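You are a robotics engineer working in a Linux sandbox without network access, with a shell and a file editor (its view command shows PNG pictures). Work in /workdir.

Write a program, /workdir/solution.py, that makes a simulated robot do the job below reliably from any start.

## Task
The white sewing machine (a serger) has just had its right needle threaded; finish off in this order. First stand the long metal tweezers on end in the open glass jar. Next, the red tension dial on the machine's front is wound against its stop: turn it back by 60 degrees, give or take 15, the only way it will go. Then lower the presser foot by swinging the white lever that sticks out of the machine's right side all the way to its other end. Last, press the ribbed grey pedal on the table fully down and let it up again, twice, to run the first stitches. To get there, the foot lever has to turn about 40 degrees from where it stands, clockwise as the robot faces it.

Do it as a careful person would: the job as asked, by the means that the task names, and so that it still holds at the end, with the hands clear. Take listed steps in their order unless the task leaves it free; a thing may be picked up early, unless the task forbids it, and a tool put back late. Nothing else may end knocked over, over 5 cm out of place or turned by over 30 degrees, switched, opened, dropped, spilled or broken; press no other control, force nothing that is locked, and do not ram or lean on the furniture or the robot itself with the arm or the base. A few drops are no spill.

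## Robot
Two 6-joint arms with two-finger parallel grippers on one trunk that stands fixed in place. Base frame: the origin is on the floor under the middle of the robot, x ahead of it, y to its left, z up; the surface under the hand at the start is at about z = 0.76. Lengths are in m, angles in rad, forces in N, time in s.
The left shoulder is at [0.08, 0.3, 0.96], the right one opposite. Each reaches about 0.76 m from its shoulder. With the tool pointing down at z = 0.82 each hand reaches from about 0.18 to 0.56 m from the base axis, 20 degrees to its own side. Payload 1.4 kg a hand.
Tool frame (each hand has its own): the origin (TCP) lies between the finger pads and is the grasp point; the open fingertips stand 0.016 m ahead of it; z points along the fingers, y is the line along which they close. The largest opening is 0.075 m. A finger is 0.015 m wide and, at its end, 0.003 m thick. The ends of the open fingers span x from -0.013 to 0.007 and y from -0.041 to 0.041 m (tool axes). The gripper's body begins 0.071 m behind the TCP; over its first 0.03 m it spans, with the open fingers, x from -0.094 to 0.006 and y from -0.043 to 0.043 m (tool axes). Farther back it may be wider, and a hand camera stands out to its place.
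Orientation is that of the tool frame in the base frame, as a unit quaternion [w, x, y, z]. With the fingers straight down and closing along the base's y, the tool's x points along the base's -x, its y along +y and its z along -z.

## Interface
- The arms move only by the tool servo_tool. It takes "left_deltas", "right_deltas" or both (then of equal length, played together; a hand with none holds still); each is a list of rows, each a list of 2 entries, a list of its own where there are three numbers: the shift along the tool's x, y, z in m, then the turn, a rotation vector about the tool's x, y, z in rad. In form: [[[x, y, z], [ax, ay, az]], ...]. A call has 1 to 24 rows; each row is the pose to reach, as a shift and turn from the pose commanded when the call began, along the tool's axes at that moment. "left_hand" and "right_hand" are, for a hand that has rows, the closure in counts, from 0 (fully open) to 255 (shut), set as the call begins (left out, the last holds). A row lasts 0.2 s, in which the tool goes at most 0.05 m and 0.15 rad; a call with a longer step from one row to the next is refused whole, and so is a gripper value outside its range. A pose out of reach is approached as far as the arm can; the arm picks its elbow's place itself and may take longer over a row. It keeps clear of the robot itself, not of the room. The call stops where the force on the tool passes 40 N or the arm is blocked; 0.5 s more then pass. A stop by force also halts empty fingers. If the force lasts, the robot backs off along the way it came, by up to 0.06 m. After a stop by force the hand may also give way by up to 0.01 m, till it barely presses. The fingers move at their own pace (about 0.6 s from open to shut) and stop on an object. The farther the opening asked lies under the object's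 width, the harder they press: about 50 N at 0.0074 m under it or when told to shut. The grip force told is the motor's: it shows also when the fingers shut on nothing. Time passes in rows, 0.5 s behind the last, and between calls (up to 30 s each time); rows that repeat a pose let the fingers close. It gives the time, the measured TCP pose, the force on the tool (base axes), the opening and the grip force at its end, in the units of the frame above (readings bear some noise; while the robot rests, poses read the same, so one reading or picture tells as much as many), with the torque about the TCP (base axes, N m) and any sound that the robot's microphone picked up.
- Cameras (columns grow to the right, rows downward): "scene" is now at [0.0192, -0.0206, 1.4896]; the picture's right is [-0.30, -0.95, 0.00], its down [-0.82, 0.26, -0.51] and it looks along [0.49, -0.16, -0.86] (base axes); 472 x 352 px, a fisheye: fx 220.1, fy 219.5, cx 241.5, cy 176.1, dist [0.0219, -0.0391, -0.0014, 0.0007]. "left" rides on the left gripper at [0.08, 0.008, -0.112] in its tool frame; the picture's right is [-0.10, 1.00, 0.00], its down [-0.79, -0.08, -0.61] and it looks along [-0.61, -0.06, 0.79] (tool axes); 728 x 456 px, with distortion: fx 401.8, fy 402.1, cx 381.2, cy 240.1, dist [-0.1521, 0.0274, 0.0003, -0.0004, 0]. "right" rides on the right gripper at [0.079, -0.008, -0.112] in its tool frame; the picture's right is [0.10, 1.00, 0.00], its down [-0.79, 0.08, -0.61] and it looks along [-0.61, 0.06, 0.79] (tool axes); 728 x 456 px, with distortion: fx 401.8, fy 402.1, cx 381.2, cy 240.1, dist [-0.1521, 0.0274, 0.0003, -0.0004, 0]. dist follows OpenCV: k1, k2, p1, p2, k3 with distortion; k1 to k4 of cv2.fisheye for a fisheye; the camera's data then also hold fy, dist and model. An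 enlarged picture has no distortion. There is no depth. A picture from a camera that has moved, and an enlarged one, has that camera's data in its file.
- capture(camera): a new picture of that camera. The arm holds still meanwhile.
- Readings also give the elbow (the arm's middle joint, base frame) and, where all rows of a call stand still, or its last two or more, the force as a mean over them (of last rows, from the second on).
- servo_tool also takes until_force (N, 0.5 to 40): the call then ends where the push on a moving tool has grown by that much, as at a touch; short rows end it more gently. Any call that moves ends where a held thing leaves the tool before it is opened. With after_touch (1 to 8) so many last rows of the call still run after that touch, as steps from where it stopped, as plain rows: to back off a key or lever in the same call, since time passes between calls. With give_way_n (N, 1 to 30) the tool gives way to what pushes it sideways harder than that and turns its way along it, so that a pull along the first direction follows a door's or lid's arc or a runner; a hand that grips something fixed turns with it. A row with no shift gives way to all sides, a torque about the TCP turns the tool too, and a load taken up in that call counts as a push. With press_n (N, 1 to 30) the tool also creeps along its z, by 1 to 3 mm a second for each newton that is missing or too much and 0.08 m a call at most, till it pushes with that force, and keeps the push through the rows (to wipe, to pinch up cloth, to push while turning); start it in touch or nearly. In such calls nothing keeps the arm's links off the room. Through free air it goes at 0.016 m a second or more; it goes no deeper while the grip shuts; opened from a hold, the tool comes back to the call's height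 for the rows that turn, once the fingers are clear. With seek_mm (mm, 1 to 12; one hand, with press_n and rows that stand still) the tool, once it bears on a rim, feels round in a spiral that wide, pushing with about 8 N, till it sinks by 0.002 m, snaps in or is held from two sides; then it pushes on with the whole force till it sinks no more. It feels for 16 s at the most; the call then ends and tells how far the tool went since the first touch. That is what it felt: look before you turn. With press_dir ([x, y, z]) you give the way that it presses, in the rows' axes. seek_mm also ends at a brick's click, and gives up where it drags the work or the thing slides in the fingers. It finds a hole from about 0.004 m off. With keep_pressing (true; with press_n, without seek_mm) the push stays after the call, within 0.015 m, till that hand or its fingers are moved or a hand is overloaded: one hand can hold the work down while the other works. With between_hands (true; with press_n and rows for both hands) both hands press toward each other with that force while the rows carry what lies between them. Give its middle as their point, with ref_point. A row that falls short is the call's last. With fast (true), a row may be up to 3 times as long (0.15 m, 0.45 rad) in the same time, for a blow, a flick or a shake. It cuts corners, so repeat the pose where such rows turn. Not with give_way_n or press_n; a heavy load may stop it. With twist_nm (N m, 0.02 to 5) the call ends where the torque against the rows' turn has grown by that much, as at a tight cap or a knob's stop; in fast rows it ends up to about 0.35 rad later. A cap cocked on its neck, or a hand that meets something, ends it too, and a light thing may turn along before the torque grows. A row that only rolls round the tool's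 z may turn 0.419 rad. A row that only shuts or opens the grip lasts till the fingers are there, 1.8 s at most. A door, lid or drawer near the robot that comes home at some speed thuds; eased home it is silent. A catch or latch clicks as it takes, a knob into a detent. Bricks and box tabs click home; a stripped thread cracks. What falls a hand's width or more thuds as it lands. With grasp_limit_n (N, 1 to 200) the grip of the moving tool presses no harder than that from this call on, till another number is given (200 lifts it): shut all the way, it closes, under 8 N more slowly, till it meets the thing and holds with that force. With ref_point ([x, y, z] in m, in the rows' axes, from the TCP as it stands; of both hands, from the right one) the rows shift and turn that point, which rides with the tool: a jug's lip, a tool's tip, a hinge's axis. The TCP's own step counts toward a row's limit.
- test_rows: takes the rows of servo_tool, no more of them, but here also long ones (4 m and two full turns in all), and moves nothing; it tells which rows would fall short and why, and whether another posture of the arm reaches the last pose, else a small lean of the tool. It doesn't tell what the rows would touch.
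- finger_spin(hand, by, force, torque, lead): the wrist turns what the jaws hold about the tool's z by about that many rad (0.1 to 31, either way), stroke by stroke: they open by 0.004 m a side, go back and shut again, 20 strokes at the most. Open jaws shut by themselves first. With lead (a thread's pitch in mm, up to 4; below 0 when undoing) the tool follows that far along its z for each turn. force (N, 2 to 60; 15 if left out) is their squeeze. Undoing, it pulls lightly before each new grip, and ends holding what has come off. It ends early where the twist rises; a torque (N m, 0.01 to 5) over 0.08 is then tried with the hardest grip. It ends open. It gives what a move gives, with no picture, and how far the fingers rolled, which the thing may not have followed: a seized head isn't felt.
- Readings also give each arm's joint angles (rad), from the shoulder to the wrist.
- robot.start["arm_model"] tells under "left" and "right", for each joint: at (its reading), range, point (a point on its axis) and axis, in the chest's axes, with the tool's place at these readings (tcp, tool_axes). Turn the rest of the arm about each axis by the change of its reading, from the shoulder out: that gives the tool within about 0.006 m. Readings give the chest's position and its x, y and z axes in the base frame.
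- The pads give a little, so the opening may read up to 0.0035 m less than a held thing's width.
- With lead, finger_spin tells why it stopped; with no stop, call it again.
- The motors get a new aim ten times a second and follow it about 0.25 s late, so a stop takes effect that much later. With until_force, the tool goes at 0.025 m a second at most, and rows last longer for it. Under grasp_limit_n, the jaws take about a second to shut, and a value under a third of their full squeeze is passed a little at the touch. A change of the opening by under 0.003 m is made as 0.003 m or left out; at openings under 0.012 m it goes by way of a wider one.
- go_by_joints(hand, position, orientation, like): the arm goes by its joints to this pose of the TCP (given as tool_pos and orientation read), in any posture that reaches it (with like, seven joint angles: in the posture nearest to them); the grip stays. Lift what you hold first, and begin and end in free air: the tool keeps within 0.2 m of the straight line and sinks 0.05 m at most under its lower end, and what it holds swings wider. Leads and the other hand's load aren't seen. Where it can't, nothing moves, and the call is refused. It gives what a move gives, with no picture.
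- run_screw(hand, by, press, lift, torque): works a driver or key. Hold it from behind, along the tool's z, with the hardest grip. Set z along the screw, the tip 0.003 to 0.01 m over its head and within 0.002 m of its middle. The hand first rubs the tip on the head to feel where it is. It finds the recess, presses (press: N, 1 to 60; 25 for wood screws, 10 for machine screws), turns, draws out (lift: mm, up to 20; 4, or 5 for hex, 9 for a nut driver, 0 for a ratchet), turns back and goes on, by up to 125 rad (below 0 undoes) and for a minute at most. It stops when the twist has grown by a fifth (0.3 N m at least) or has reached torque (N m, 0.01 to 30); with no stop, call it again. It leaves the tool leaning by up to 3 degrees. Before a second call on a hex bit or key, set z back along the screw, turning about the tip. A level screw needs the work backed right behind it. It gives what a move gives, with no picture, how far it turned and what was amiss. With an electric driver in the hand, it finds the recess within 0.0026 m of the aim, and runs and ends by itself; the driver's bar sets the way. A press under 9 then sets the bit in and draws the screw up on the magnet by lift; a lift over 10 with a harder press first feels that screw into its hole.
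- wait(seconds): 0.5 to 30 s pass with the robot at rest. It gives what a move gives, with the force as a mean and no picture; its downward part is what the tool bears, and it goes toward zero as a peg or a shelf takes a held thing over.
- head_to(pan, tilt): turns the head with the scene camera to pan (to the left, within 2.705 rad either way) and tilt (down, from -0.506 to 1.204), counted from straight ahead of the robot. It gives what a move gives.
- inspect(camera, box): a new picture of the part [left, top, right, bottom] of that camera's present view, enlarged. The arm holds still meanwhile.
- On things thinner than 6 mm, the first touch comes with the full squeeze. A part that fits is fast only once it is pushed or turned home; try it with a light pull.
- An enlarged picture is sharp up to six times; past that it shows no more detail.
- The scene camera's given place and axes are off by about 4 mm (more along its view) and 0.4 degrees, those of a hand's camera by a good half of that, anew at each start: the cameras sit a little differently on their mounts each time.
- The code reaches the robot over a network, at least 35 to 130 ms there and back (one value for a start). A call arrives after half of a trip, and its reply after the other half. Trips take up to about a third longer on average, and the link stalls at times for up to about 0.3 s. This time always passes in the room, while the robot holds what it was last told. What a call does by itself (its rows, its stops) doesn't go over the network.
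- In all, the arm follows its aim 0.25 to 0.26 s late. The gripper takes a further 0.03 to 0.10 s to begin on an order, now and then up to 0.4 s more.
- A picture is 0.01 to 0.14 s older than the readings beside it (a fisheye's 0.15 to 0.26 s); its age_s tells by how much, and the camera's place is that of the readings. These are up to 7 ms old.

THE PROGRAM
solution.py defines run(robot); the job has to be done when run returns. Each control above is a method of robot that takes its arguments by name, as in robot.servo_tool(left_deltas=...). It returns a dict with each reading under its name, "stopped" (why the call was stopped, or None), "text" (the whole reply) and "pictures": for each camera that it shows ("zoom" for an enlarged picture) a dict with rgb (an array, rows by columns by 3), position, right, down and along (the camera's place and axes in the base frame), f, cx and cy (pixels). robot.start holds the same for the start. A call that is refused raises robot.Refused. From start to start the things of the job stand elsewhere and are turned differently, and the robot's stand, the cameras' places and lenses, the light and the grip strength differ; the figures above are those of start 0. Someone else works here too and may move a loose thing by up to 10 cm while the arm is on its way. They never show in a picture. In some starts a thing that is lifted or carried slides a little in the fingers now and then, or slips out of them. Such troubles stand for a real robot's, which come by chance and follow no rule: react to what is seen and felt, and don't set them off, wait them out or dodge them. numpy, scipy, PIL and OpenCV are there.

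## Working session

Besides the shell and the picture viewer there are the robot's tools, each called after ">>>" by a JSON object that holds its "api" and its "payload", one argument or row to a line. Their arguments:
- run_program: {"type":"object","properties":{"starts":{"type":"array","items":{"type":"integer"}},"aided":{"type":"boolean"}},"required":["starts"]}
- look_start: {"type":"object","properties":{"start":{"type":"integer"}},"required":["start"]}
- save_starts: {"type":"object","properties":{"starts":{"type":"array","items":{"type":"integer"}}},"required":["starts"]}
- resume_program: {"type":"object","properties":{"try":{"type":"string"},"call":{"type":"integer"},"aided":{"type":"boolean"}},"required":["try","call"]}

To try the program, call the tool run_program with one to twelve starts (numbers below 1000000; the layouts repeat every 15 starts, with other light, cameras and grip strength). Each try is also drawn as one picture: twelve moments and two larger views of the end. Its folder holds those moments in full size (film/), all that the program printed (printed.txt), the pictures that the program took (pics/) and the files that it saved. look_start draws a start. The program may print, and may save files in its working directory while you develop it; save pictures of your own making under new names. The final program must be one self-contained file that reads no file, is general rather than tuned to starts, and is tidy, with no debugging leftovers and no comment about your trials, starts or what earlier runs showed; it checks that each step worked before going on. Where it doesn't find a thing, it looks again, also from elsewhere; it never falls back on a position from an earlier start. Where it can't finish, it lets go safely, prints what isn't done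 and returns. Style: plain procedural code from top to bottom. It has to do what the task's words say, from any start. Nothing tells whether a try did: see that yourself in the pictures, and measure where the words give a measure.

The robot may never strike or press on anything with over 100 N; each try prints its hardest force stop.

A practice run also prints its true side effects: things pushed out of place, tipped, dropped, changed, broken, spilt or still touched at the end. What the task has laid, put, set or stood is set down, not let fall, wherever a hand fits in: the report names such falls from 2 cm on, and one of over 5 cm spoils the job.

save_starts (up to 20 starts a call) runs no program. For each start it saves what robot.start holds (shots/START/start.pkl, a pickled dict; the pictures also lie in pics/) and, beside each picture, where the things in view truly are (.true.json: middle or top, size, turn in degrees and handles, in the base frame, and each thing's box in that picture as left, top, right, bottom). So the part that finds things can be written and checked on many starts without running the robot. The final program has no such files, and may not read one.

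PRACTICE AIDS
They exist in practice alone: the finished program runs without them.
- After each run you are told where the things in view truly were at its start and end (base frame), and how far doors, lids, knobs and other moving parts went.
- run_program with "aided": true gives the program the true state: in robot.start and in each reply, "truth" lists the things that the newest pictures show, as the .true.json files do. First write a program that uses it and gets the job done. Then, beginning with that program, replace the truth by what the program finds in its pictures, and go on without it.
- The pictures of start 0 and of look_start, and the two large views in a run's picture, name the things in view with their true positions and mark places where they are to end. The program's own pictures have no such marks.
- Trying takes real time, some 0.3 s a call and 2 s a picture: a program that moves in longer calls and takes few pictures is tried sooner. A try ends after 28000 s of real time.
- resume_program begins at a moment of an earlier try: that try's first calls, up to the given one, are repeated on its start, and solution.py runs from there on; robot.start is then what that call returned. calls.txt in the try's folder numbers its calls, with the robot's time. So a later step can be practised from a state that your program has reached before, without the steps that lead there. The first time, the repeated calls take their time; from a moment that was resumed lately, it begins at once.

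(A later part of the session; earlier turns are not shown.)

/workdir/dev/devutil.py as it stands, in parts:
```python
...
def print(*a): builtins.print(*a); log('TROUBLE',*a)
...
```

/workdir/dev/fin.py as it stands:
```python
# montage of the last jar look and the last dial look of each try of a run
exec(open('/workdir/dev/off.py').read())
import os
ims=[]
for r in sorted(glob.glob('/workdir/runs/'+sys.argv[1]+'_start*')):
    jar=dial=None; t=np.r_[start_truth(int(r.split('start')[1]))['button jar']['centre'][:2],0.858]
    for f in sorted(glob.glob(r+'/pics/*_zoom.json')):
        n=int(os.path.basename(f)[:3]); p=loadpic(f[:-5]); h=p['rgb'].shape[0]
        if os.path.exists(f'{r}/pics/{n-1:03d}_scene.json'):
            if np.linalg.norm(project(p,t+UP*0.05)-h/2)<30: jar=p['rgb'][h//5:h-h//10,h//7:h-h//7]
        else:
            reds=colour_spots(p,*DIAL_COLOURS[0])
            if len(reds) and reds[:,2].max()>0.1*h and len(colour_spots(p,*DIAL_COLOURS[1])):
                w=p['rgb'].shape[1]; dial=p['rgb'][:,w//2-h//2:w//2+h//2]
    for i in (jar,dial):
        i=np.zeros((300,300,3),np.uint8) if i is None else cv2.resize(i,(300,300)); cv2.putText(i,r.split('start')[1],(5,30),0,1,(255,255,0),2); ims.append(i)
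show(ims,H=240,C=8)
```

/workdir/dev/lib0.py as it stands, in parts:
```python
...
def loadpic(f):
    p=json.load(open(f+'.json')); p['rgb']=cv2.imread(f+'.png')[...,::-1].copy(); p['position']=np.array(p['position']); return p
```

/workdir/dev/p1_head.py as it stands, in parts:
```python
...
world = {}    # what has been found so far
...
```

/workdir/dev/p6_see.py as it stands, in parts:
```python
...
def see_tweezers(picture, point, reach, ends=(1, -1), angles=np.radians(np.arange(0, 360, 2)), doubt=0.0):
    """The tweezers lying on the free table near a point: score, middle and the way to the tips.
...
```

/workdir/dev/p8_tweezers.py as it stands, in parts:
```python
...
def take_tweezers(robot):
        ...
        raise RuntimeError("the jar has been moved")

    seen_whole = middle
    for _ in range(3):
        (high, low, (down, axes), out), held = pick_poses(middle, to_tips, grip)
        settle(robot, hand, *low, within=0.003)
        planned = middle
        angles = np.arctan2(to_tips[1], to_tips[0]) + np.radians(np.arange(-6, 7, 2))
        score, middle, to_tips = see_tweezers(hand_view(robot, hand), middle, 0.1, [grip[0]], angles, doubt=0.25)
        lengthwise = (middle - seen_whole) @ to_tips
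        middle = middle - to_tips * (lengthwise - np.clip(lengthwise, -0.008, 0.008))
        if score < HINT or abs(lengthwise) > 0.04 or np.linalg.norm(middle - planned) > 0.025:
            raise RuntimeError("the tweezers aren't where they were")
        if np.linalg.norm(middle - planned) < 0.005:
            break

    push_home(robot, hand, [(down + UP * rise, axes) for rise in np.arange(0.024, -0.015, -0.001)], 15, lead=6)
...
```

View /tmp/m1.png

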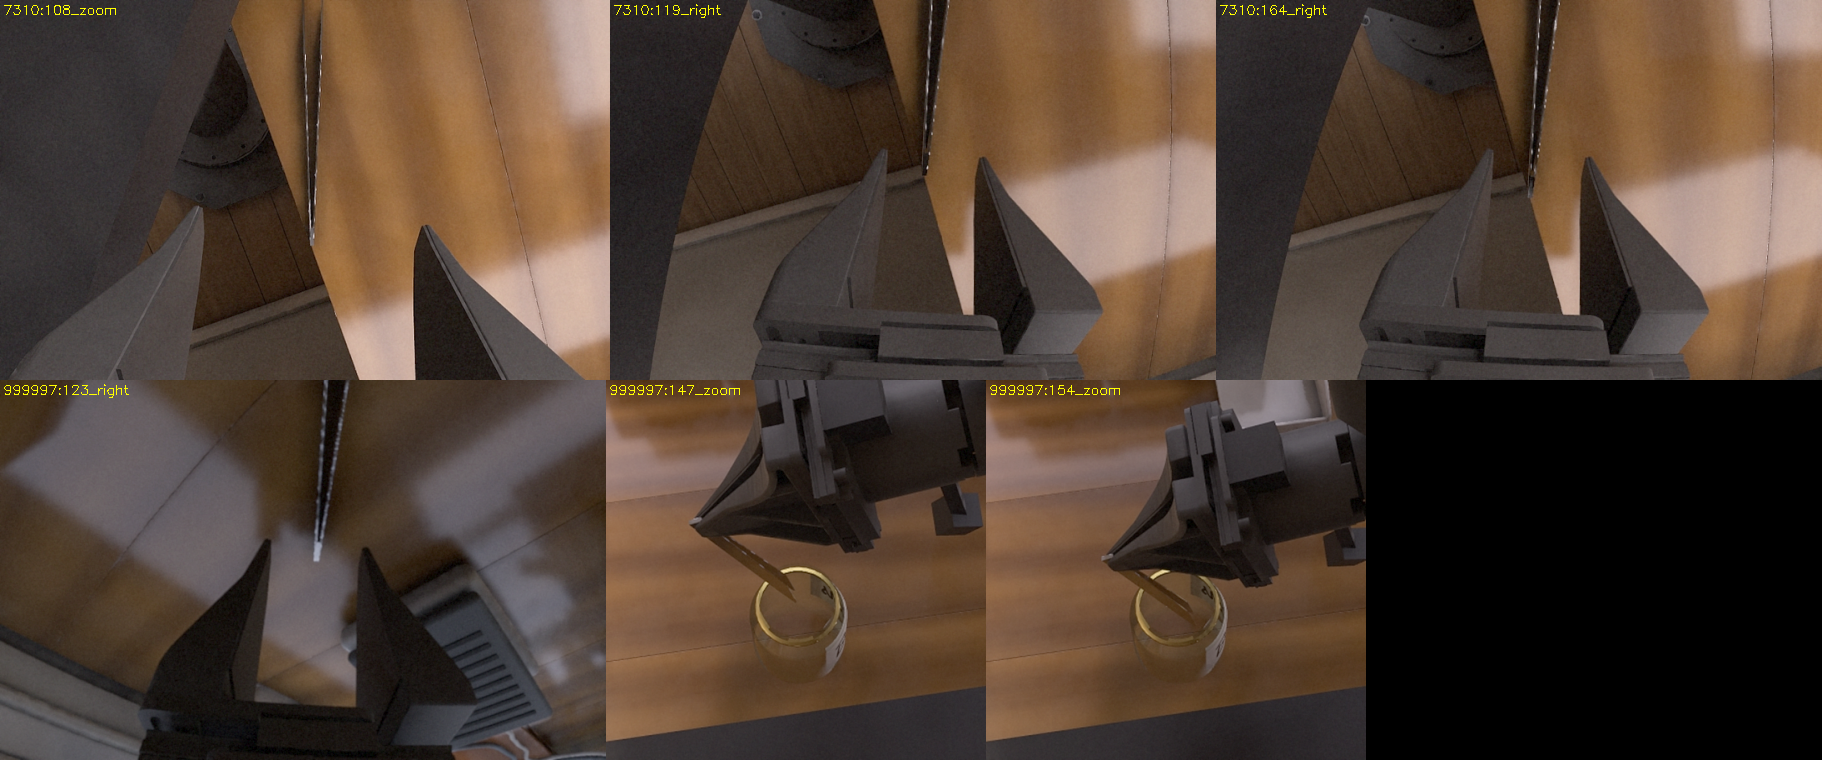

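```bash
cd /workdir; cat > /tmp/g.py <<'E'
exec(open('/workdir/dev/off.py').read())
R=pickle.load(open('/workdir/runs/034_start80/REC.pkl','rb'))
r=[r for r in R if r['name']=='tw' and r['more']][0]
world.update(r['world'])
for n in (119,164):
    q=loadpic(f'/workdir/runs/036_start7310/pics/{n}_right')
    p=dict(r['picture'],**{k:q[k] for k in ('rgb','f','fy','cx','cy','dist') if k in q})
    for doubt in (0,0.25,0.35,0.5):
        o=see_tweezers(p,r['point'],0.1,*r['more'],doubt=doubt); d=o[1]-r['point']
        print(n,doubt,f"{o[0]:.2f} L{d@o[2]*1000:5.1f} S{np.cross(o[2],d)[2]*1000:5.1f}")
E
python3 /tmp/g.py
```

```text
119 0 0.60 L-50.7 S-22.0
119 0.25 0.45 L-50.7 S-22.0
119 0.35 0.43 L 11.4 S  0.4
119 0.5 0.43 L 11.4 S  0.4
164 0 0.62 L-35.5 S-15.1
164 0.25 0.48 L -0.7 S  0.4
164 0.35 0.48 L -0.7 S  0.4
164 0.5 0.48 L -0.7 S  0.4
```

```bash
cd /workdir; sed -i 's/angles, doubt=0.25)/angles, doubt=0.35)/' dev/p8_tweezers.py; cat dev/p[0-9]_*.py > solution.py; python3 -m py_compile solution.py && echo ok; awk 'length>122' solution.py; diff solution.py dev/old/final_v4.py; cp solution.py dev/old/final_v5.py
```

```text
ok
857c857
<         score, middle, to_tips = see_tweezers(hand_view(robot, hand), middle, 0.1, [grip[0]], angles, doubt=0.35)
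---
>         score, middle, to_tips = see_tweezers(hand_view(robot, hand), middle, 0.1, [grip[0]], angles, doubt=0.25)
```

>>> {"api": "run_program", "payload": {
  "starts": [110,125,140,102,103,104,105,106,107,109,111,115]
}}

```text
start 110: the program ran to its end; ended at 389 s after 317 calls; force stops 0; side effects: none; picture: runs/037_start110/film.png
truly, at the start (base frame, m): tweezers middle [0.224, -0.035, 0.764], turned 115.0 degrees; button jar middle [0.315, 0.172, 0.809], turned -115.0 degrees; foot lever middle [0.58, 0.357, 0.951], turned to 36.0 degrees (shut -8.0, open 36.0); pedal middle [0.489, 0.136, 0.797], turned to -0.0 degrees (shut 0.0, open 12.0); front cover middle [0.422, 0.309, 0.786], turned to 90.0 degrees (shut 0.0, open 90.0); feed dog middle [0.392, 0.484, 0.869], slid to 0.0 (shut -0.003, open 0.003); needle bar middle [0.395, 0.483, 0.927], slid to 0.0 (shut 0.0, open 0.025); presser foot middle [0.406, 0.497, 0.892], slid to 0.005 (shut -0.001, open 0.005); tweezer leg middle [0.233, -0.039, 0.764], turned to -0.0 degrees (shut 0.0, open 5.0); serger middle [0.529, 0.455, 1.005], turned -45.0 degrees; foot control middle [0.49, 0.136, 0.769], turned -45.0 degrees; foot control cord middle [0.64, 0.304, 0.788]; pin dish middle [0.193, 0.648, 0.771], turned -45.0 degrees; serger cord middle [0.675, 0.236, 0.792]; woven swatch middle [0.05, 0.572, 0.761], its own corners [[-0.025, 0.554, 0.761], [0.039, 0.498, 0.761], [0.124, 0.59, 0.761], [0.06, 0.645, 0.761]], 100% lying open; serger plug middle [0.615, 0.0, 0.801], turned -45.0 degrees
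truly, at the end (base frame, m): tweezers middle [0.316, 0.176, 0.831], turned -69.0 degrees; button jar middle [0.315, 0.172, 0.809], turned -115.0 degrees; foot lever middle [0.589, 0.348, 0.928], turned to -8.0 degrees (shut -8.0, open 36.0); pedal middle [0.489, 0.136, 0.797], turned to -0.0 degrees (shut 0.0, open 12.0)
truly, parts that move: foot lever turns from -8 (shut) to 36 (open) degrees: 36 at the start, -8 to 36 on the way, -8 at the end; pedal turns from 0 (shut) to 12 (open) degrees: -0 at the start, -0 to 12 on the way, -0 at the end; front cover turns from 0 (shut) to 90 (open) degrees: 90 at the start, 90 to 90 on the way, 90 at the end; feed dog slides from -3 (shut) to 3 (open) mm: 0 at the start, 0 to 0 on the way, 0 at the end; needle bar slides from 0 (shut) to 25 (open) mm: 0 at the start, 0 to 0 on the way, 0 at the end; presser foot slides from -1 (shut) to 5 (open) mm: 5 at the start, 4.9 to 5 on the way, 4.9 at the end; tweezer leg turns from 0 (shut) to 5 (open) degrees: -0 at the start, -0 to 4.6 on the way, -0 at the end; red tension dial turns from -60 (shut) to 60 (open) degrees: -60 at the start, -60 to -0.2 on the way, -0.2 at the end

start 125: the program ran to its end; ended at 405 s after 335 calls; force stops 0; side effects: none; picture: runs/037_start125/film.png
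truly, at the start (base frame, m): tweezers middle [0.224, -0.035, 0.764], turned 115.0 degrees; button jar middle [0.315, 0.172, 0.809], turned -115.0 degrees; foot lever middle [0.58, 0.357, 0.951], turned to 36.0 degrees (shut -8.0, open 36.0); pedal middle [0.489, 0.136, 0.797], turned to -0.0 degrees (shut 0.0, open 12.0); front cover middle [0.422, 0.309, 0.786], turned to 90.0 degrees (shut 0.0, open 90.0); feed dog middle [0.392, 0.484, 0.869], slid to 0.0 (shut -0.003, open 0.003); needle bar middle [0.395, 0.483, 0.927], slid to 0.0 (shut 0.0, open 0.025); presser foot middle [0.406, 0.497, 0.892], slid to 0.005 (shut -0.001, open 0.005); tweezer leg middle [0.233, -0.039, 0.764], turned to -0.0 degrees (shut 0.0, open 5.0); serger middle [0.529, 0.455, 1.005], turned -45.0 degrees; white thread tail middle [0.415, 0.543, 0.872]; foot control middle [0.49, 0.136, 0.769], turned -45.0 degrees; foot control cord middle [0.64, 0.304, 0.788]; pin cushion middle [0.353, 0.658, 0.783], turned -45.0 degrees; serger cord middle [0.675, 0.236, 0.792]; woven swatch middle [0.05, 0.572, 0.761], its own corners [[-0.025, 0.554, 0.761], [0.039, 0.498, 0.761], [0.124, 0.59, 0.761], [0.06, 0.645, 0.761]], 100% lying open
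truly, at the end (base frame, m): button jar middle [0.315, 0.172, 0.809], turned -115.0 degrees; foot lever middle [0.589, 0.348, 0.928], turned to -8.0 degrees (shut -8.0, open 36.0); pedal middle [0.489, 0.136, 0.797], turned to -0.0 degrees (shut 0.0, open 12.0)
truly, parts that move: foot lever turns from -8 (shut) to 36 (open) degrees: 36 at the start, -8 to 36 on the way, -8 at the end; pedal turns from 0 (shut) to 12 (open) degrees: -0 at the start, -0 to 12 on the way, -0 at the end; front cover turns from 0 (shut) to 90 (open) degrees: 90 at the start, 90 to 90 on the way, 90 at the end; feed dog slides from -3 (shut) to 3 (open) mm: 0 at the start, 0 to 0 on the way, 0 at the end; needle bar slides from 0 (shut) to 25 (open) mm: 0 at the start, 0 to 0 on the way, 0 at the end; presser foot slides from -1 (shut) to 5 (open) mm: 5 at the start, 4.9 to 5 on the way, 4.9 at the end; tweezer leg turns from 0 (shut) to 5 (open) degrees: -0 at the start, -0 to 4.6 on the way, -0 at the end; green tension dial turns from -60 (shut) to 60 (open) degrees: -0 at the start, -0 to -0 on the way, 0 at the end

start 140: the program ran to its end; ended at 370 s after 317 calls; force stops 0; side effects: none; picture: runs/037_start140/film.png
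truly, at the start (base frame, m): tweezers middle [0.224, -0.035, 0.764], turned 115.0 degrees; button jar middle [0.315, 0.172, 0.809], turned -115.0 degrees; foot lever middle [0.58, 0.357, 0.951], turned to 36.0 degrees (shut -8.0, open 36.0); pedal middle [0.489, 0.136, 0.797], turned to -0.0 degrees (shut 0.0, open 12.0); front cover middle [0.422, 0.309, 0.786], turned to 90.0 degrees (shut 0.0, open 90.0); feed dog middle [0.392, 0.484, 0.869], slid to 0.0 (shut -0.003, open 0.003); needle bar middle [0.395, 0.483, 0.927], slid to 0.0 (shut 0.0, open 0.025); presser foot middle [0.406, 0.497, 0.892], slid to 0.005 (shut -0.001, open 0.005); tweezer leg middle [0.233, -0.039, 0.764], turned to -0.0 degrees (shut 0.0, open 5.0); serger middle [0.529, 0.455, 1.005], turned -45.0 degrees; white thread tail middle [0.415, 0.543, 0.872]; foot control middle [0.49, 0.136, 0.769], turned -45.0 degrees; foot control cord middle [0.64, 0.304, 0.788]; serger cord middle [0.675, 0.236, 0.792]; woven swatch middle [0.05, 0.572, 0.761], its own corners [[-0.025, 0.554, 0.761], [0.039, 0.498, 0.761], [0.124, 0.59, 0.761], [0.06, 0.645, 0.761]], 100% lying open; serger plug middle [0.615, 0.0, 0.801], turned -45.0 degrees
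truly, at the end (base frame, m): button jar middle [0.315, 0.172, 0.809], turned -115.0 degrees; foot lever middle [0.589, 0.348, 0.928], turned to -8.0 degrees (shut -8.0, open 36.0); pedal middle [0.489, 0.136, 0.797], turned to -0.0 degrees (shut 0.0, open 12.0)
truly, parts that move: foot lever turns from -8 (shut) to 36 (open) degrees: 36 at the start, -8 to 36 on the way, -8 at the end; pedal turns from 0 (shut) to 12 (open) degrees: -0 at the start, -0 to 12 on the way, -0 at the end; front cover turns from 0 (shut) to 90 (open) degrees: 90 at the start, 90 to 90 on the way, 90 at the end; feed dog slides from -3 (shut) to 3 (open) mm: 0 at the start, 0 to 0 on the way, 0 at the end; needle bar slides from 0 (shut) to 25 (open) mm: 0 at the start, 0 to 0 on the way, 0 at the end; presser foot slides from -1 (shut) to 5 (open) mm: 5 at the start, 4.9 to 5 on the way, 4.9 at the end; tweezer leg turns from 0 (shut) to 5 (open) degrees: -0 at the start, -0 to 4.6 on the way, -0 at the end; red tension dial turns from -60 (shut) to 60 (open) degrees: -60 at the start, -60 to -1 on the way, -1 at the end

start 102: the program ran to its end; ended at 377 s after 314 calls; force stops 0; side effects: none; picture: runs/037_start102/film.png
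truly, at the start (base frame, m): button jar middle [0.349, -0.081, 0.809], turned -129.0 degrees; foot lever middle [0.712, -0.258, 0.951], turned to 36.0 degrees (shut -8.0, open 36.0); pedal middle [0.492, -0.35, 0.797], turned to -0.0 degrees (shut 0.0, open 12.0); woven swatch middle [0.49, 0.269, 0.761], its own corners [[0.424, 0.309, 0.761], [0.43, 0.224, 0.761], [0.555, 0.23, 0.761], [0.549, 0.314, 0.761]], 100% lying open; foot control middle [0.492, -0.35, 0.769], turned -90.0 degrees; woven swatch middle [0.495, 0.384, 0.761], its own corners [[0.436, 0.433, 0.761], [0.429, 0.349, 0.761], [0.553, 0.335, 0.761], [0.56, 0.419, 0.761]], 100% lying open; front cover middle [0.567, -0.18, 0.786], turned to 90.0 degrees (shut 0.0, open 90.0); jersey swatch middle [0.49, 0.494, 0.76], its own corners [[0.425, 0.535, 0.76], [0.429, 0.45, 0.76], [0.554, 0.454, 0.76], [0.55, 0.538, 0.76]], 100% lying open; serger plug middle [0.485, -0.535, 0.801], turned -90.0 degrees; lint brush middle [0.621, 0.369, 0.765], turned -85.0 degrees; pin dish middle [0.645, 0.222, 0.771], turned -90.0 degrees; threading lever middle [0.646, -0.15, 0.823], turned to -0.0 degrees (shut 0.0, open 80.0); tailors chalk middle [0.603, 0.485, 0.763], turned -90.0 degrees; needle pack middle [0.685, 0.3, 0.763], turned -96.0 degrees; fabric offcut middle [0.495, 0.572, 0.761], its own corners [[0.447, 0.582, 0.761], [0.451, 0.558, 0.761], [0.543, 0.563, 0.761], [0.538, 0.588, 0.761]], 100% lying open; needle pack middle [0.689, 0.355, 0.763], turned -89.0 degrees
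truly, at the end (base frame, m): button jar middle [0.349, -0.081, 0.809], turned -129.0 degrees; red tension dial middle [0.641, -0.122, 1.026], turned to -1.5 degrees (shut -60.0, open 60.0); foot lever middle [0.712, -0.271, 0.928], turned to -8.0 degrees (shut -8.0, open 36.0); pedal middle [0.492, -0.35, 0.797], turned to -0.0 degrees (shut 0.0, open 12.0)
truly, parts that move: foot lever turns from -8 (shut) to 36 (open) degrees: 36 at the start, -8 to 36 on the way, -8 at the end; pedal turns from 0 (shut) to 12 (open) degrees: -0 at the start, -0 to 12 on the way, -0 at the end; front cover turns from 0 (shut) to 90 (open) degrees: 90 at the start, 90 to 90 on the way, 90 at the end; threading lever turns from 0 (shut) to 80 (open) degrees: -0 at the start, -0 to -0 on the way, -0 at the end; looper fine-tuning knob turns from -90 (shut) to 50 (open) degrees: -0 at the start, -0 to -0 on the way, -0 at the end; feed dog slides from -3 (shut) to 3 (open) mm: 0 at the start, 0 to 0 on the way, 0 at the end; needle bar slides from 0 (shut) to 25 (open) mm: 0 at the start, 0 to 0 on the way, 0 at the end; presser foot slides from -1 (shut) to 5 (open) mm: 5 at the start, 4.9 to 5 on the way, 4.9 at the end

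start 103: the program ran to its end; ended at 340 s after 275 calls; force stops 0; side effects: none; picture: runs/037_start103/film.png
truly, at the start (base frame, m): tweezers middle [0.42, 0.02, 0.764], turned 45.0 degrees; button jar middle [0.245, 0.196, 0.809], turned 107.0 degrees; pedal middle [0.525, 0.171, 0.797], turned to -0.0 degrees (shut 0.0, open 12.0); front cover middle [0.458, 0.344, 0.786], turned to 90.0 degrees (shut 0.0, open 90.0); threading lever middle [0.492, 0.421, 0.823], turned to -0.0 degrees (shut 0.0, open 80.0); looper fine-tuning knob middle [0.519, 0.469, 0.878], turned to -0.0 degrees (shut -90.0, open 50.0); foot control middle [0.525, 0.171, 0.769], turned -45.0 degrees; stitch length dial middle [0.604, 0.409, 0.89], turned to 0.0 degrees (shut -60.0, open 60.0); serger middle [0.564, 0.49, 1.005], turned -45.0 degrees; foot control cord middle [0.676, 0.339, 0.788]; tweezer leg middle [0.419, 0.01, 0.764], turned to -0.0 degrees (shut 0.0, open 5.0); serger cord middle [0.71, 0.272, 0.792]; serger plug middle [0.651, 0.035, 0.801], turned -45.0 degrees; cherry board top [0.754, 0.205, 0.782], turned -45.0 degrees; thread cone middle [0.806, 0.2, 0.84], turned 25.0 degrees; thread cone middle [0.795, 0.463, 0.849], turned 75.0 degrees
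truly, at the end (base frame, m): button jar middle [0.245, 0.196, 0.809], turned 107.0 degrees; foot lever middle [0.624, 0.383, 0.928], turned to -8.0 degrees (shut -8.0, open 36.0); pedal middle [0.525, 0.171, 0.797], turned to -0.0 degrees (shut 0.0, open 12.0)
truly, parts that move: pedal turns from 0 (shut) to 12 (open) degrees: -0 at the start, -0 to 12 on the way, -0 at the end; front cover turns from 0 (shut) to 90 (open) degrees: 90 at the start, 90 to 90 on the way, 90 at the end; threading lever turns from 0 (shut) to 80 (open) degrees: -0 at the start, -0 to -0 on the way, -0 at the end; looper fine-tuning knob turns from -90 (shut) to 50 (open) degrees: -0 at the start, -0 to -0 on the way, 0 at the end; stitch length dial turns from -60 (shut) to 60 (open) degrees: 0 at the start, 0 to 0 on the way, -0 at the end; tweezer leg turns from 0 (shut) to 5 (open) degrees: -0 at the start, -0 to 4.6 on the way, -0 at the end; foot lever turns from -8 (shut) to 36 (open) degrees: 36 at the start, -8 to 36 on the way, -8 at the end; red tension dial turns from -60 (shut) to 60 (open) degrees: -60 at the start, -60 to -0.6 on the way, -0.6 at the end

start 104: the program ran to its end; ended at 346 s after 287 calls; force stops 0; side effects: none; picture: runs/037_start104/film.png
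truly, at the start (base frame, m): tweezers middle [0.421, -0.192, 0.764], turned 69.0 degrees; button jar middle [0.282, -0.102, 0.809], turned -73.0 degrees; foot lever middle [0.762, -0.208, 0.951], turned to 36.0 degrees (shut -8.0, open 36.0); pedal middle [0.542, -0.3, 0.797], turned to -0.0 degrees (shut 0.0, open 12.0); tweezer leg middle [0.424, -0.201, 0.764], turned to -0.0 degrees (shut 0.0, open 5.0); foot control middle [0.542, -0.3, 0.769], turned -90.0 degrees; woven swatch middle [0.54, 0.319, 0.761], its own corners [[0.474, 0.359, 0.761], [0.48, 0.274, 0.761], [0.605, 0.28, 0.761], [0.599, 0.364, 0.761]], 100% lying open; woven swatch middle [0.545, 0.434, 0.761], its own corners [[0.486, 0.483, 0.761], [0.479, 0.399, 0.761], [0.603, 0.385, 0.761], [0.61, 0.469, 0.761]], 100% lying open; serger plug middle [0.535, -0.485, 0.801], turned -90.0 degrees; front cover middle [0.617, -0.13, 0.786], turned to 90.0 degrees (shut 0.0, open 90.0); jersey swatch middle [0.54, 0.544, 0.76], its own corners [[0.475, 0.585, 0.76], [0.479, 0.5, 0.76], [0.604, 0.504, 0.76], [0.6, 0.588, 0.76]], 100% lying open; lint brush middle [0.671, 0.419, 0.765], turned -85.0 degrees; pin dish middle [0.695, 0.272, 0.771], turned -90.0 degrees; looper air button middle [0.714, -0.135, 0.86], slid to -0.0 (shut 0.0, open 0.002); needle pack middle [0.735, 0.35, 0.763], turned -96.0 degrees; tailors chalk middle [0.653, 0.535, 0.763], turned -90.0 degrees
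truly, at the end (base frame, m): button jar middle [0.282, -0.102, 0.809], turned -73.0 degrees; foot lever middle [0.762, -0.221, 0.928], turned to -8.0 degrees (shut -8.0, open 36.0); pedal middle [0.542, -0.3, 0.797], turned to -0.0 degrees (shut 0.0, open 12.0)
truly, parts that move: foot lever turns from -8 (shut) to 36 (open) degrees: 36 at the start, -8 to 36 on the way, -8 at the end; pedal turns from 0 (shut) to 12 (open) degrees: -0 at the start, -0 to 12 on the way, -0 at the end; tweezer leg turns from 0 (shut) to 5 (open) degrees: -0 at the start, -0 to 4.6 on the way, -0 at the end; front cover turns from 0 (shut) to 90 (open) degrees: 90 at the start, 90 to 90 on the way, 90 at the end; looper air button slides from 0 (shut) to 2 (open) mm: -0 at the start, -0 to -0 on the way, -0 at the end; threading lever turns from 0 (shut) to 80 (open) degrees: -0 at the start, -0 to -0 on the way, -0 at the end; stitch length dial turns from -60 (shut) to 60 (open) degrees: 0 at the start, 0 to 0 on the way, -0 at the end; looper fine-tuning knob turns from -90 (shut) to 50 (open) degrees: -0 at the start, -0 to -0 on the way, -0 at the end

start 105: the program ran to its end; ended at 343 s after 286 calls; force stops 0; side effects: none; picture: runs/037_start105/film.png
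truly, at the start (base frame, m): tweezers middle [0.293, -0.105, 0.764], turned 79.0 degrees; button jar middle [0.255, 0.153, 0.809], turned -68.0 degrees; foot lever middle [0.662, -0.158, 0.951], turned to 36.0 degrees (shut -8.0, open 36.0); pedal middle [0.442, -0.25, 0.797], turned to -0.0 degrees (shut 0.0, open 12.0); foot control middle [0.442, -0.25, 0.769], turned -90.0 degrees; woven swatch middle [0.44, 0.369, 0.761], its own corners [[0.374, 0.409, 0.761], [0.38, 0.324, 0.761], [0.505, 0.33, 0.761], [0.499, 0.414, 0.761]], 100% lying open; serger plug middle [0.435, -0.435, 0.801], turned -90.0 degrees; woven swatch middle [0.445, 0.484, 0.761], its own corners [[0.386, 0.533, 0.761], [0.379, 0.449, 0.761], [0.503, 0.435, 0.761], [0.51, 0.519, 0.761]], 100% lying open; pin dish middle [0.595, 0.322, 0.771], turned -90.0 degrees; tweezer leg middle [0.297, -0.114, 0.764], turned to -0.0 degrees (shut 0.0, open 5.0); serger cord middle [0.644, -0.31, 0.792]; front cover middle [0.517, -0.08, 0.786], turned to 90.0 degrees (shut 0.0, open 90.0); lint brush middle [0.571, 0.469, 0.765], turned -85.0 degrees; needle pack middle [0.635, 0.4, 0.763], turned -96.0 degrees; foot control cord middle [0.667, -0.238, 0.788]; thread cone middle [0.662, -0.429, 0.84], turned -20.0 degrees
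truly, at the end (base frame, m): button jar middle [0.255, 0.153, 0.809], turned -68.0 degrees; foot lever middle [0.662, -0.171, 0.928], turned to -8.0 degrees (shut -8.0, open 36.0); pedal middle [0.442, -0.25, 0.797], turned to -0.0 degrees (shut 0.0, open 12.0)
truly, parts that move: foot lever turns from -8 (shut) to 36 (open) degrees: 36 at the start, -8 to 36 on the way, -8 at the end; pedal turns from 0 (shut) to 12 (open) degrees: -0 at the start, -0 to 12 on the way, -0 at the end; tweezer leg turns from 0 (shut) to 5 (open) degrees: -0 at the start, -0 to 4.6 on the way, -0 at the end; front cover turns from 0 (shut) to 90 (open) degrees: 90 at the start, 90 to 90 on the way, 90 at the end; looper air button slides from 0 (shut) to 2 (open) mm: -0 at the start, -0 to -0 on the way, -0 at the end; stitch length dial turns from -60 (shut) to 60 (open) degrees: 0 at the start, 0 to 0 on the way, 0 at the end; threading lever turns from 0 (shut) to 80 (open) degrees: -0 at the start, -0 to -0 on the way, -0 at the end; looper fine-tuning knob turns from -90 (shut) to 50 (open) degrees: -0 at the start, -0 to -0 on the way, 0 at the end

start 106: the program ran to its end; ended at 340 s after 287 calls; force stops 0; side effects: none; picture: runs/037_start106/film.png
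truly, at the start (base frame, m): button jar middle [0.263, -0.118, 0.809], turned 39.0 degrees; pedal middle [0.442, -0.35, 0.797], turned to -0.0 degrees (shut 0.0, open 12.0); foot control middle [0.442, -0.35, 0.769], turned -90.0 degrees; woven swatch middle [0.44, 0.269, 0.761], its own corners [[0.374, 0.309, 0.761], [0.38, 0.224, 0.761], [0.505, 0.23, 0.761], [0.499, 0.314, 0.761]], 100% lying open; woven swatch middle [0.445, 0.384, 0.761], its own corners [[0.386, 0.433, 0.761], [0.379, 0.349, 0.761], [0.503, 0.335, 0.761], [0.51, 0.419, 0.761]], 100% lying open; front cover middle [0.517, -0.18, 0.786], turned to 90.0 degrees (shut 0.0, open 90.0); lint brush middle [0.571, 0.369, 0.765], turned -85.0 degrees; jersey swatch middle [0.44, 0.494, 0.76], its own corners [[0.375, 0.535, 0.76], [0.379, 0.45, 0.76], [0.504, 0.454, 0.76], [0.5, 0.538, 0.76]], 100% lying open; pin dish middle [0.595, 0.222, 0.771], turned -90.0 degrees; serger plug middle [0.435, -0.535, 0.801], turned -90.0 degrees; needle pack middle [0.635, 0.3, 0.763], turned -96.0 degrees; tailors chalk middle [0.553, 0.485, 0.763], turned -90.0 degrees; needle pack middle [0.639, 0.355, 0.763], turned -89.0 degrees; differential feed dial middle [0.666, -0.239, 0.815], turned to 0.0 degrees (shut -60.0, open 60.0); serger cord middle [0.644, -0.41, 0.792]; foot control cord middle [0.667, -0.338, 0.788]
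truly, at the end (base frame, m): button jar middle [0.263, -0.118, 0.809], turned 39.0 degrees; foot lever middle [0.662, -0.271, 0.928], turned to -8.0 degrees (shut -8.0, open 36.0); pedal middle [0.442, -0.35, 0.797], turned to -0.0 degrees (shut 0.0, open 12.0)
truly, parts that move: pedal turns from 0 (shut) to 12 (open) degrees: -0 at the start, -0 to 12 on the way, -0 at the end; front cover turns from 0 (shut) to 90 (open) degrees: 90 at the start, 90 to 90 on the way, 90 at the end; differential feed dial turns from -60 (shut) to 60 (open) degrees: 0 at the start, 0 to 0 on the way, 0 at the end; looper fine-tuning knob turns from -90 (shut) to 50 (open) degrees: -0 at the start, -0 to -0 on the way, 0 at the end; feed dog slides from -3 (shut) to 3 (open) mm: 0 at the start, 0 to 0 on the way, 0 at the end; needle bar slides from 0 (shut) to 25 (open) mm: 0 at the start, 0 to 0 on the way, 0 at the end; presser foot slides from -1 (shut) to 5 (open) mm: 5 at the start, 4.9 to 5 on the way, 4.9 at the end; red tension dial turns from -60 (shut) to 60 (open) degrees: -60 at the start, -60 to -0.6 on the way, -0.6 at the end

start 107: the program ran to its end; ended at 337 s after 290 calls; force stops 0; side effects: none; picture: runs/037_start107/film.png
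truly, at the start (base frame, m): button jar middle [0.256, -0.054, 0.809], turned -169.0 degrees; pedal middle [0.542, -0.35, 0.797], turned to -0.0 degrees (shut 0.0, open 12.0); tweezer leg middle [0.294, -0.301, 0.764], turned to -0.0 degrees (shut 0.0, open 5.0); woven swatch middle [0.54, 0.269, 0.761], its own corners [[0.474, 0.309, 0.761], [0.48, 0.224, 0.761], [0.605, 0.23, 0.761], [0.599, 0.314, 0.761]], 100% lying open; foot control middle [0.542, -0.35, 0.769], turned -90.0 degrees; woven swatch middle [0.545, 0.384, 0.761], its own corners [[0.486, 0.433, 0.761], [0.479, 0.349, 0.761], [0.603, 0.335, 0.761], [0.61, 0.419, 0.761]], 100% lying open; front cover middle [0.617, -0.18, 0.786], turned to 90.0 degrees (shut 0.0, open 90.0); jersey swatch middle [0.54, 0.494, 0.76], its own corners [[0.475, 0.535, 0.76], [0.479, 0.45, 0.76], [0.604, 0.454, 0.76], [0.6, 0.538, 0.76]], 100% lying open; serger plug middle [0.535, -0.535, 0.801], turned -90.0 degrees; lint brush middle [0.671, 0.369, 0.765], turned -85.0 degrees; pin dish middle [0.695, 0.222, 0.771], turned -90.0 degrees; fabric offcut middle [0.545, 0.572, 0.761], its own corners [[0.497, 0.582, 0.761], [0.501, 0.558, 0.761], [0.593, 0.563, 0.761], [0.588, 0.588, 0.761]], 100% lying open; threading lever middle [0.696, -0.15, 0.823], turned to -0.0 degrees (shut 0.0, open 80.0); needle pack middle [0.735, 0.3, 0.763], turned -96.0 degrees; fabric offcut middle [0.544, 0.611, 0.761], its own corners [[0.5, 0.633, 0.761], [0.498, 0.609, 0.761], [0.588, 0.591, 0.761], [0.59, 0.615, 0.761]], 100% lying open; needle pack middle [0.739, 0.355, 0.763], turned -89.0 degrees
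truly, at the end (base frame, m): button jar middle [0.256, -0.054, 0.809], turned -169.0 degrees; foot lever middle [0.762, -0.271, 0.928], turned to -8.0 degrees (shut -8.0, open 36.0); pedal middle [0.542, -0.35, 0.797], turned to -0.0 degrees (shut 0.0, open 12.0)
truly, parts that move: pedal turns from 0 (shut) to 12 (open) degrees: -0 at the start, -0 to 12 on the way, -0 at the end; tweezer leg turns from 0 (shut) to 5 (open) degrees: -0 at the start, -0 to 4.4 on the way, -0 at the end; front cover turns from 0 (shut) to 90 (open) degrees: 90 at the start, 90 to 90 on the way, 90 at the end; threading lever turns from 0 (shut) to 80 (open) degrees: -0 at the start, -0 to -0 on the way, -0 at the end; feed dog slides from -3 (shut) to 3 (open) mm: 0 at the start, 0 to 0 on the way, 0 at the end; presser foot slides from -1 (shut) to 5 (open) mm: 5 at the start, 4.9 to 5 on the way, 4.9 at the end; foot lever turns from -8 (shut) to 36 (open) degrees: 36 at the start, -8 to 36 on the way, -8 at the end; red tension dial turns from -60 (shut) to 60 (open) degrees: -60 at the start, -60 to -2.3 on the way, -2.3 at the end

start 109: the program ran to its end; ended at 405 s after 308 calls; force stops 0; side effects: none; picture: runs/037_start109/film.png
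truly, at the start (base frame, m): button jar middle [0.267, -0.251, 0.809], turned -171.0 degrees; foot lever middle [0.357, -0.651, 0.951], turned to 36.0 degrees (shut -8.0, open 36.0); pedal middle [0.136, -0.56, 0.797], turned to -0.0 degrees (shut 0.0, open 12.0); feed dog middle [0.484, -0.463, 0.869], slid to 0.0 (shut -0.003, open 0.003); needle bar middle [0.483, -0.466, 0.927], slid to 0.0 (shut 0.0, open 0.025); presser foot middle [0.497, -0.477, 0.892], slid to 0.005 (shut -0.001, open 0.005); front cover middle [0.309, -0.493, 0.786], turned to 90.0 degrees (shut 0.0, open 90.0); white thread tail middle [0.543, -0.486, 0.872]; serger middle [0.455, -0.599, 1.005], turned -135.0 degrees; woven swatch middle [0.572, -0.121, 0.761], its own corners [[0.554, -0.046, 0.761], [0.498, -0.11, 0.761], [0.59, -0.194, 0.761], [0.645, -0.13, 0.761]], 100% lying open; pin dish middle [0.648, -0.264, 0.771], turned -135.0 degrees; needle pack middle [0.732, -0.237, 0.763], turned -141.0 degrees; woven swatch middle [0.656, -0.043, 0.761], its own corners [[0.65, 0.034, 0.761], [0.585, -0.021, 0.761], [0.663, -0.119, 0.761], [0.728, -0.064, 0.761]], 100% lying open; laminated threading chart middle [0.726, -0.502, 0.896], turned -135.0 degrees; foot control middle [0.136, -0.56, 0.769], turned -135.0 degrees; workbook middle [0.704, -0.537, 0.897], turned -135.0 degrees
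truly, at the end (base frame, m): button jar middle [0.267, -0.251, 0.809], turned -171.0 degrees; foot lever middle [0.348, -0.66, 0.928], turned to -8.0 degrees (shut -8.0, open 36.0); pedal middle [0.136, -0.56, 0.797], turned to -0.0 degrees (shut 0.0, open 12.0)
truly, parts that move: foot lever turns from -8 (shut) to 36 (open) degrees: 36 at the start, -8 to 36 on the way, -8 at the end; pedal turns from 0 (shut) to 12 (open) degrees: -0 at the start, -0 to 12 on the way, -0 at the end; feed dog slides from -3 (shut) to 3 (open) mm: 0 at the start, 0 to 0 on the way, 0 at the end; needle bar slides from 0 (shut) to 25 (open) mm: 0 at the start, 0 to 0 on the way, 0 at the end; presser foot slides from -1 (shut) to 5 (open) mm: 5 at the start, 4.9 to 5 on the way, 4.9 at the end; front cover turns from 0 (shut) to 90 (open) degrees: 90 at the start, 90 to 90 on the way, 90 at the end; red tension dial turns from -60 (shut) to 60 (open) degrees: -60 at the start, -60 to -1 on the way, -1 at the end; green tension dial turns from -60 (shut) to 60 (open) degrees: -0 at the start, -0 to -0 on the way, 0 at the end

start 111: the program ran to its end; ended at 351 s after 298 calls; force stops 0; side effects: none; picture: runs/037_start111/film.png
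truly, at the start (base frame, m): tweezers middle [0.348, -0.201, 0.764], turned 37.0 degrees; button jar middle [0.311, 0.059, 0.809], turned 40.0 degrees; foot lever middle [0.762, -0.258, 0.951], turned to 36.0 degrees (shut -8.0, open 36.0); pedal middle [0.542, -0.35, 0.797], turned to -0.0 degrees (shut 0.0, open 12.0); tweezer leg middle [0.345, -0.21, 0.764], turned to -0.0 degrees (shut 0.0, open 5.0); foot control middle [0.542, -0.35, 0.769], turned -90.0 degrees; woven swatch middle [0.54, 0.269, 0.761], its own corners [[0.474, 0.309, 0.761], [0.48, 0.224, 0.761], [0.605, 0.23, 0.761], [0.599, 0.314, 0.761]], 100% lying open; woven swatch middle [0.545, 0.384, 0.761], its own corners [[0.486, 0.433, 0.761], [0.479, 0.349, 0.761], [0.603, 0.335, 0.761], [0.61, 0.419, 0.761]], 100% lying open; front cover middle [0.617, -0.18, 0.786], turned to 90.0 degrees (shut 0.0, open 90.0); jersey swatch middle [0.54, 0.494, 0.76], its own corners [[0.475, 0.535, 0.76], [0.479, 0.45, 0.76], [0.604, 0.454, 0.76], [0.6, 0.538, 0.76]], 100% lying open; serger plug middle [0.535, -0.535, 0.801], turned -90.0 degrees; lint brush middle [0.671, 0.369, 0.765], turned -85.0 degrees; pin dish middle [0.695, 0.222, 0.771], turned -90.0 degrees; fabric offcut middle [0.545, 0.572, 0.761], its own corners [[0.497, 0.582, 0.761], [0.501, 0.558, 0.761], [0.593, 0.563, 0.761], [0.588, 0.588, 0.761]], 100% lying open; threading lever middle [0.696, -0.15, 0.823], turned to -0.0 degrees (shut 0.0, open 80.0); needle pack middle [0.735, 0.3, 0.763], turned -96.0 degrees
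truly, at the end (base frame, m): button jar middle [0.311, 0.059, 0.809], turned 40.0 degrees; foot lever middle [0.762, -0.271, 0.928], turned to -8.0 degrees (shut -8.0, open 36.0); pedal middle [0.542, -0.35, 0.797], turned to -0.0 degrees (shut 0.0, open 12.0)
truly, parts that move: foot lever turns from -8 (shut) to 36 (open) degrees: 36 at the start, -8 to 36 on the way, -8 at the end; pedal turns from 0 (shut) to 12 (open) degrees: -0 at the start, -0 to 12 on the way, -0 at the end; tweezer leg turns from 0 (shut) to 5 (open) degrees: -0 at the start, -0 to 4.6 on the way, -0 at the end; front cover turns from 0 (shut) to 90 (open) degrees: 90 at the start, 90 to 90 on the way, 90 at the end; threading lever turns from 0 (shut) to 80 (open) degrees: -0 at the start, -0 to -0 on the way, -0 at the end; looper fine-tuning knob turns from -90 (shut) to 50 (open) degrees: -0 at the start, -0 to -0 on the way, 0 at the end; feed dog slides from -3 (shut) to 3 (open) mm: 0 at the start, 0 to 0 on the way, 0 at the end; presser foot slides from -1 (shut) to 5 (open) mm: 5 at the start, 4.9 to 5 on the way, 4.9 at the end

start 115: the program ran to its end; ended at 345 s after 291 calls; force stops 0; side effects: none; picture: runs/037_start115/film.png
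truly, at the start (base frame, m): tweezers middle [0.255, -0.492, 0.764], turned -123.0 degrees; button jar middle [0.416, -0.25, 0.809], turned -31.0 degrees; foot lever middle [0.498, -0.721, 0.951], turned to 36.0 degrees (shut -8.0, open 36.0); pedal middle [0.277, -0.631, 0.797], turned to -0.0 degrees (shut 0.0, open 12.0); foot control middle [0.278, -0.631, 0.769], turned -135.0 degrees; serger plug middle [0.141, -0.757, 0.801], turned -135.0 degrees; tweezer leg middle [0.254, -0.483, 0.764], turned to -0.0 degrees (shut 0.0, open 5.0); front cover middle [0.45, -0.564, 0.786], turned to 90.0 degrees (shut 0.0, open 90.0); serger cord middle [0.378, -0.816, 0.792]; thread cone middle [0.306, -0.912, 0.84], turned -65.0 degrees; cherry board top [0.311, -0.86, 0.782], turned -135.0 degrees; thread cone middle [0.398, -0.946, 0.84], turned -135.0 degrees; serger middle [0.596, -0.67, 1.005], turned -135.0 degrees
truly, at the end (base frame, m): button jar middle [0.417, -0.25, 0.809], turned -31.0 degrees; pedal middle [0.277, -0.631, 0.797], turned to -0.0 degrees (shut 0.0, open 12.0)
truly, parts that move: foot lever turns from -8 (shut) to 36 (open) degrees: 36 at the start, -8 to 36 on the way, -8 at the end; pedal turns from 0 (shut) to 12 (open) degrees: -0 at the start, -0 to 12 on the way, -0 at the end; tweezer leg turns from 0 (shut) to 5 (open) degrees: -0 at the start, -0 to 4.6 on the way, -0 at the end; front cover turns from 0 (shut) to 90 (open) degrees: 90 at the start, 90 to 90 on the way, 90 at the end; red tension dial turns from -60 (shut) to 60 (open) degrees: -60 at the start, -60 to -1.3 on the way, -1.3 at the end; blue tension dial turns from -60 (shut) to 60 (open) degrees: -0 at the start, -0 to -0 on the way, -0 at the end; yellow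 tension dial turns from -60 (shut) to 60 (open) degrees: -0 at the start, -0 to -0 on the way, -0 at the end; green tension dial turns from -60 (shut) to 60 (open) degrees: -0 at the start, -0 to -0 on the way, -0 at the end
```

```bash
cd /workdir; python3 dev/fin.py 037; cat runs/037_start*/printed.txt | wc -l; cmp solution.py runs/037_start110/solution.py && echo same; grep -nE "truth|pickle|open\(|start [0-9]|TODO|debug" solution.py; grep -n "print(" solution.py; python3 -m pyflakes solution.py 2>&1 | head
```

```text
0
same
971:            print("The tweezers were let go on the jar's floor and lie nowhere else, but can't be made out in it.")
1157:                print(f"Trouble at the step '{name}': {trouble}.")
1164:        print(f"The arms can't be put away: {trouble}.")
1166:        print("Not done: " + "; ".join(name for name, _, _ in steps) + ".")
python3.13: No module named pyflakes
```

View /tmp/m1.png

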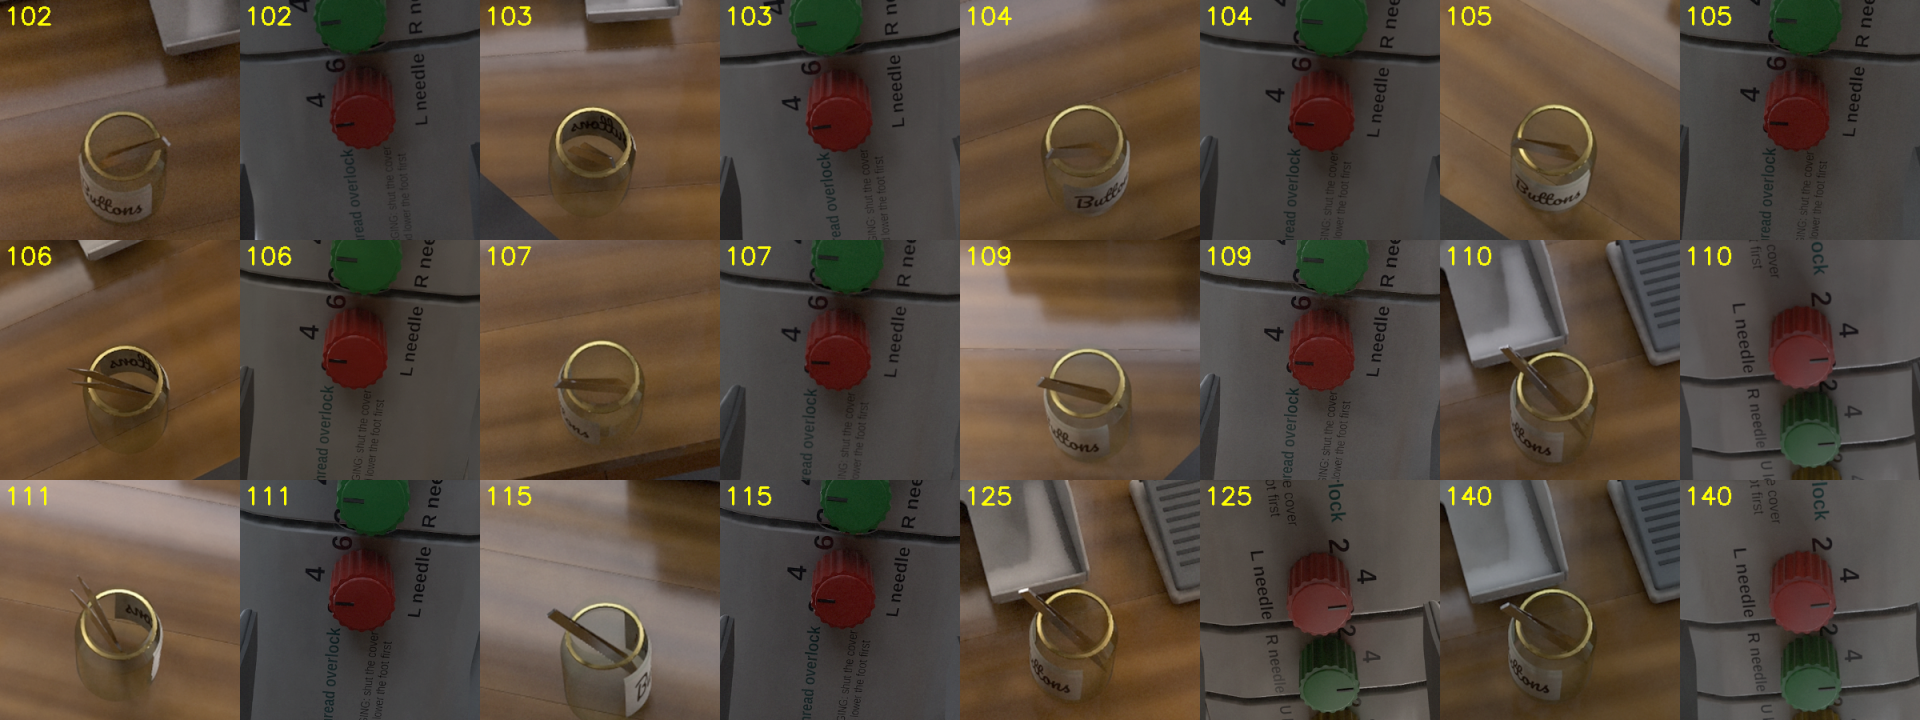

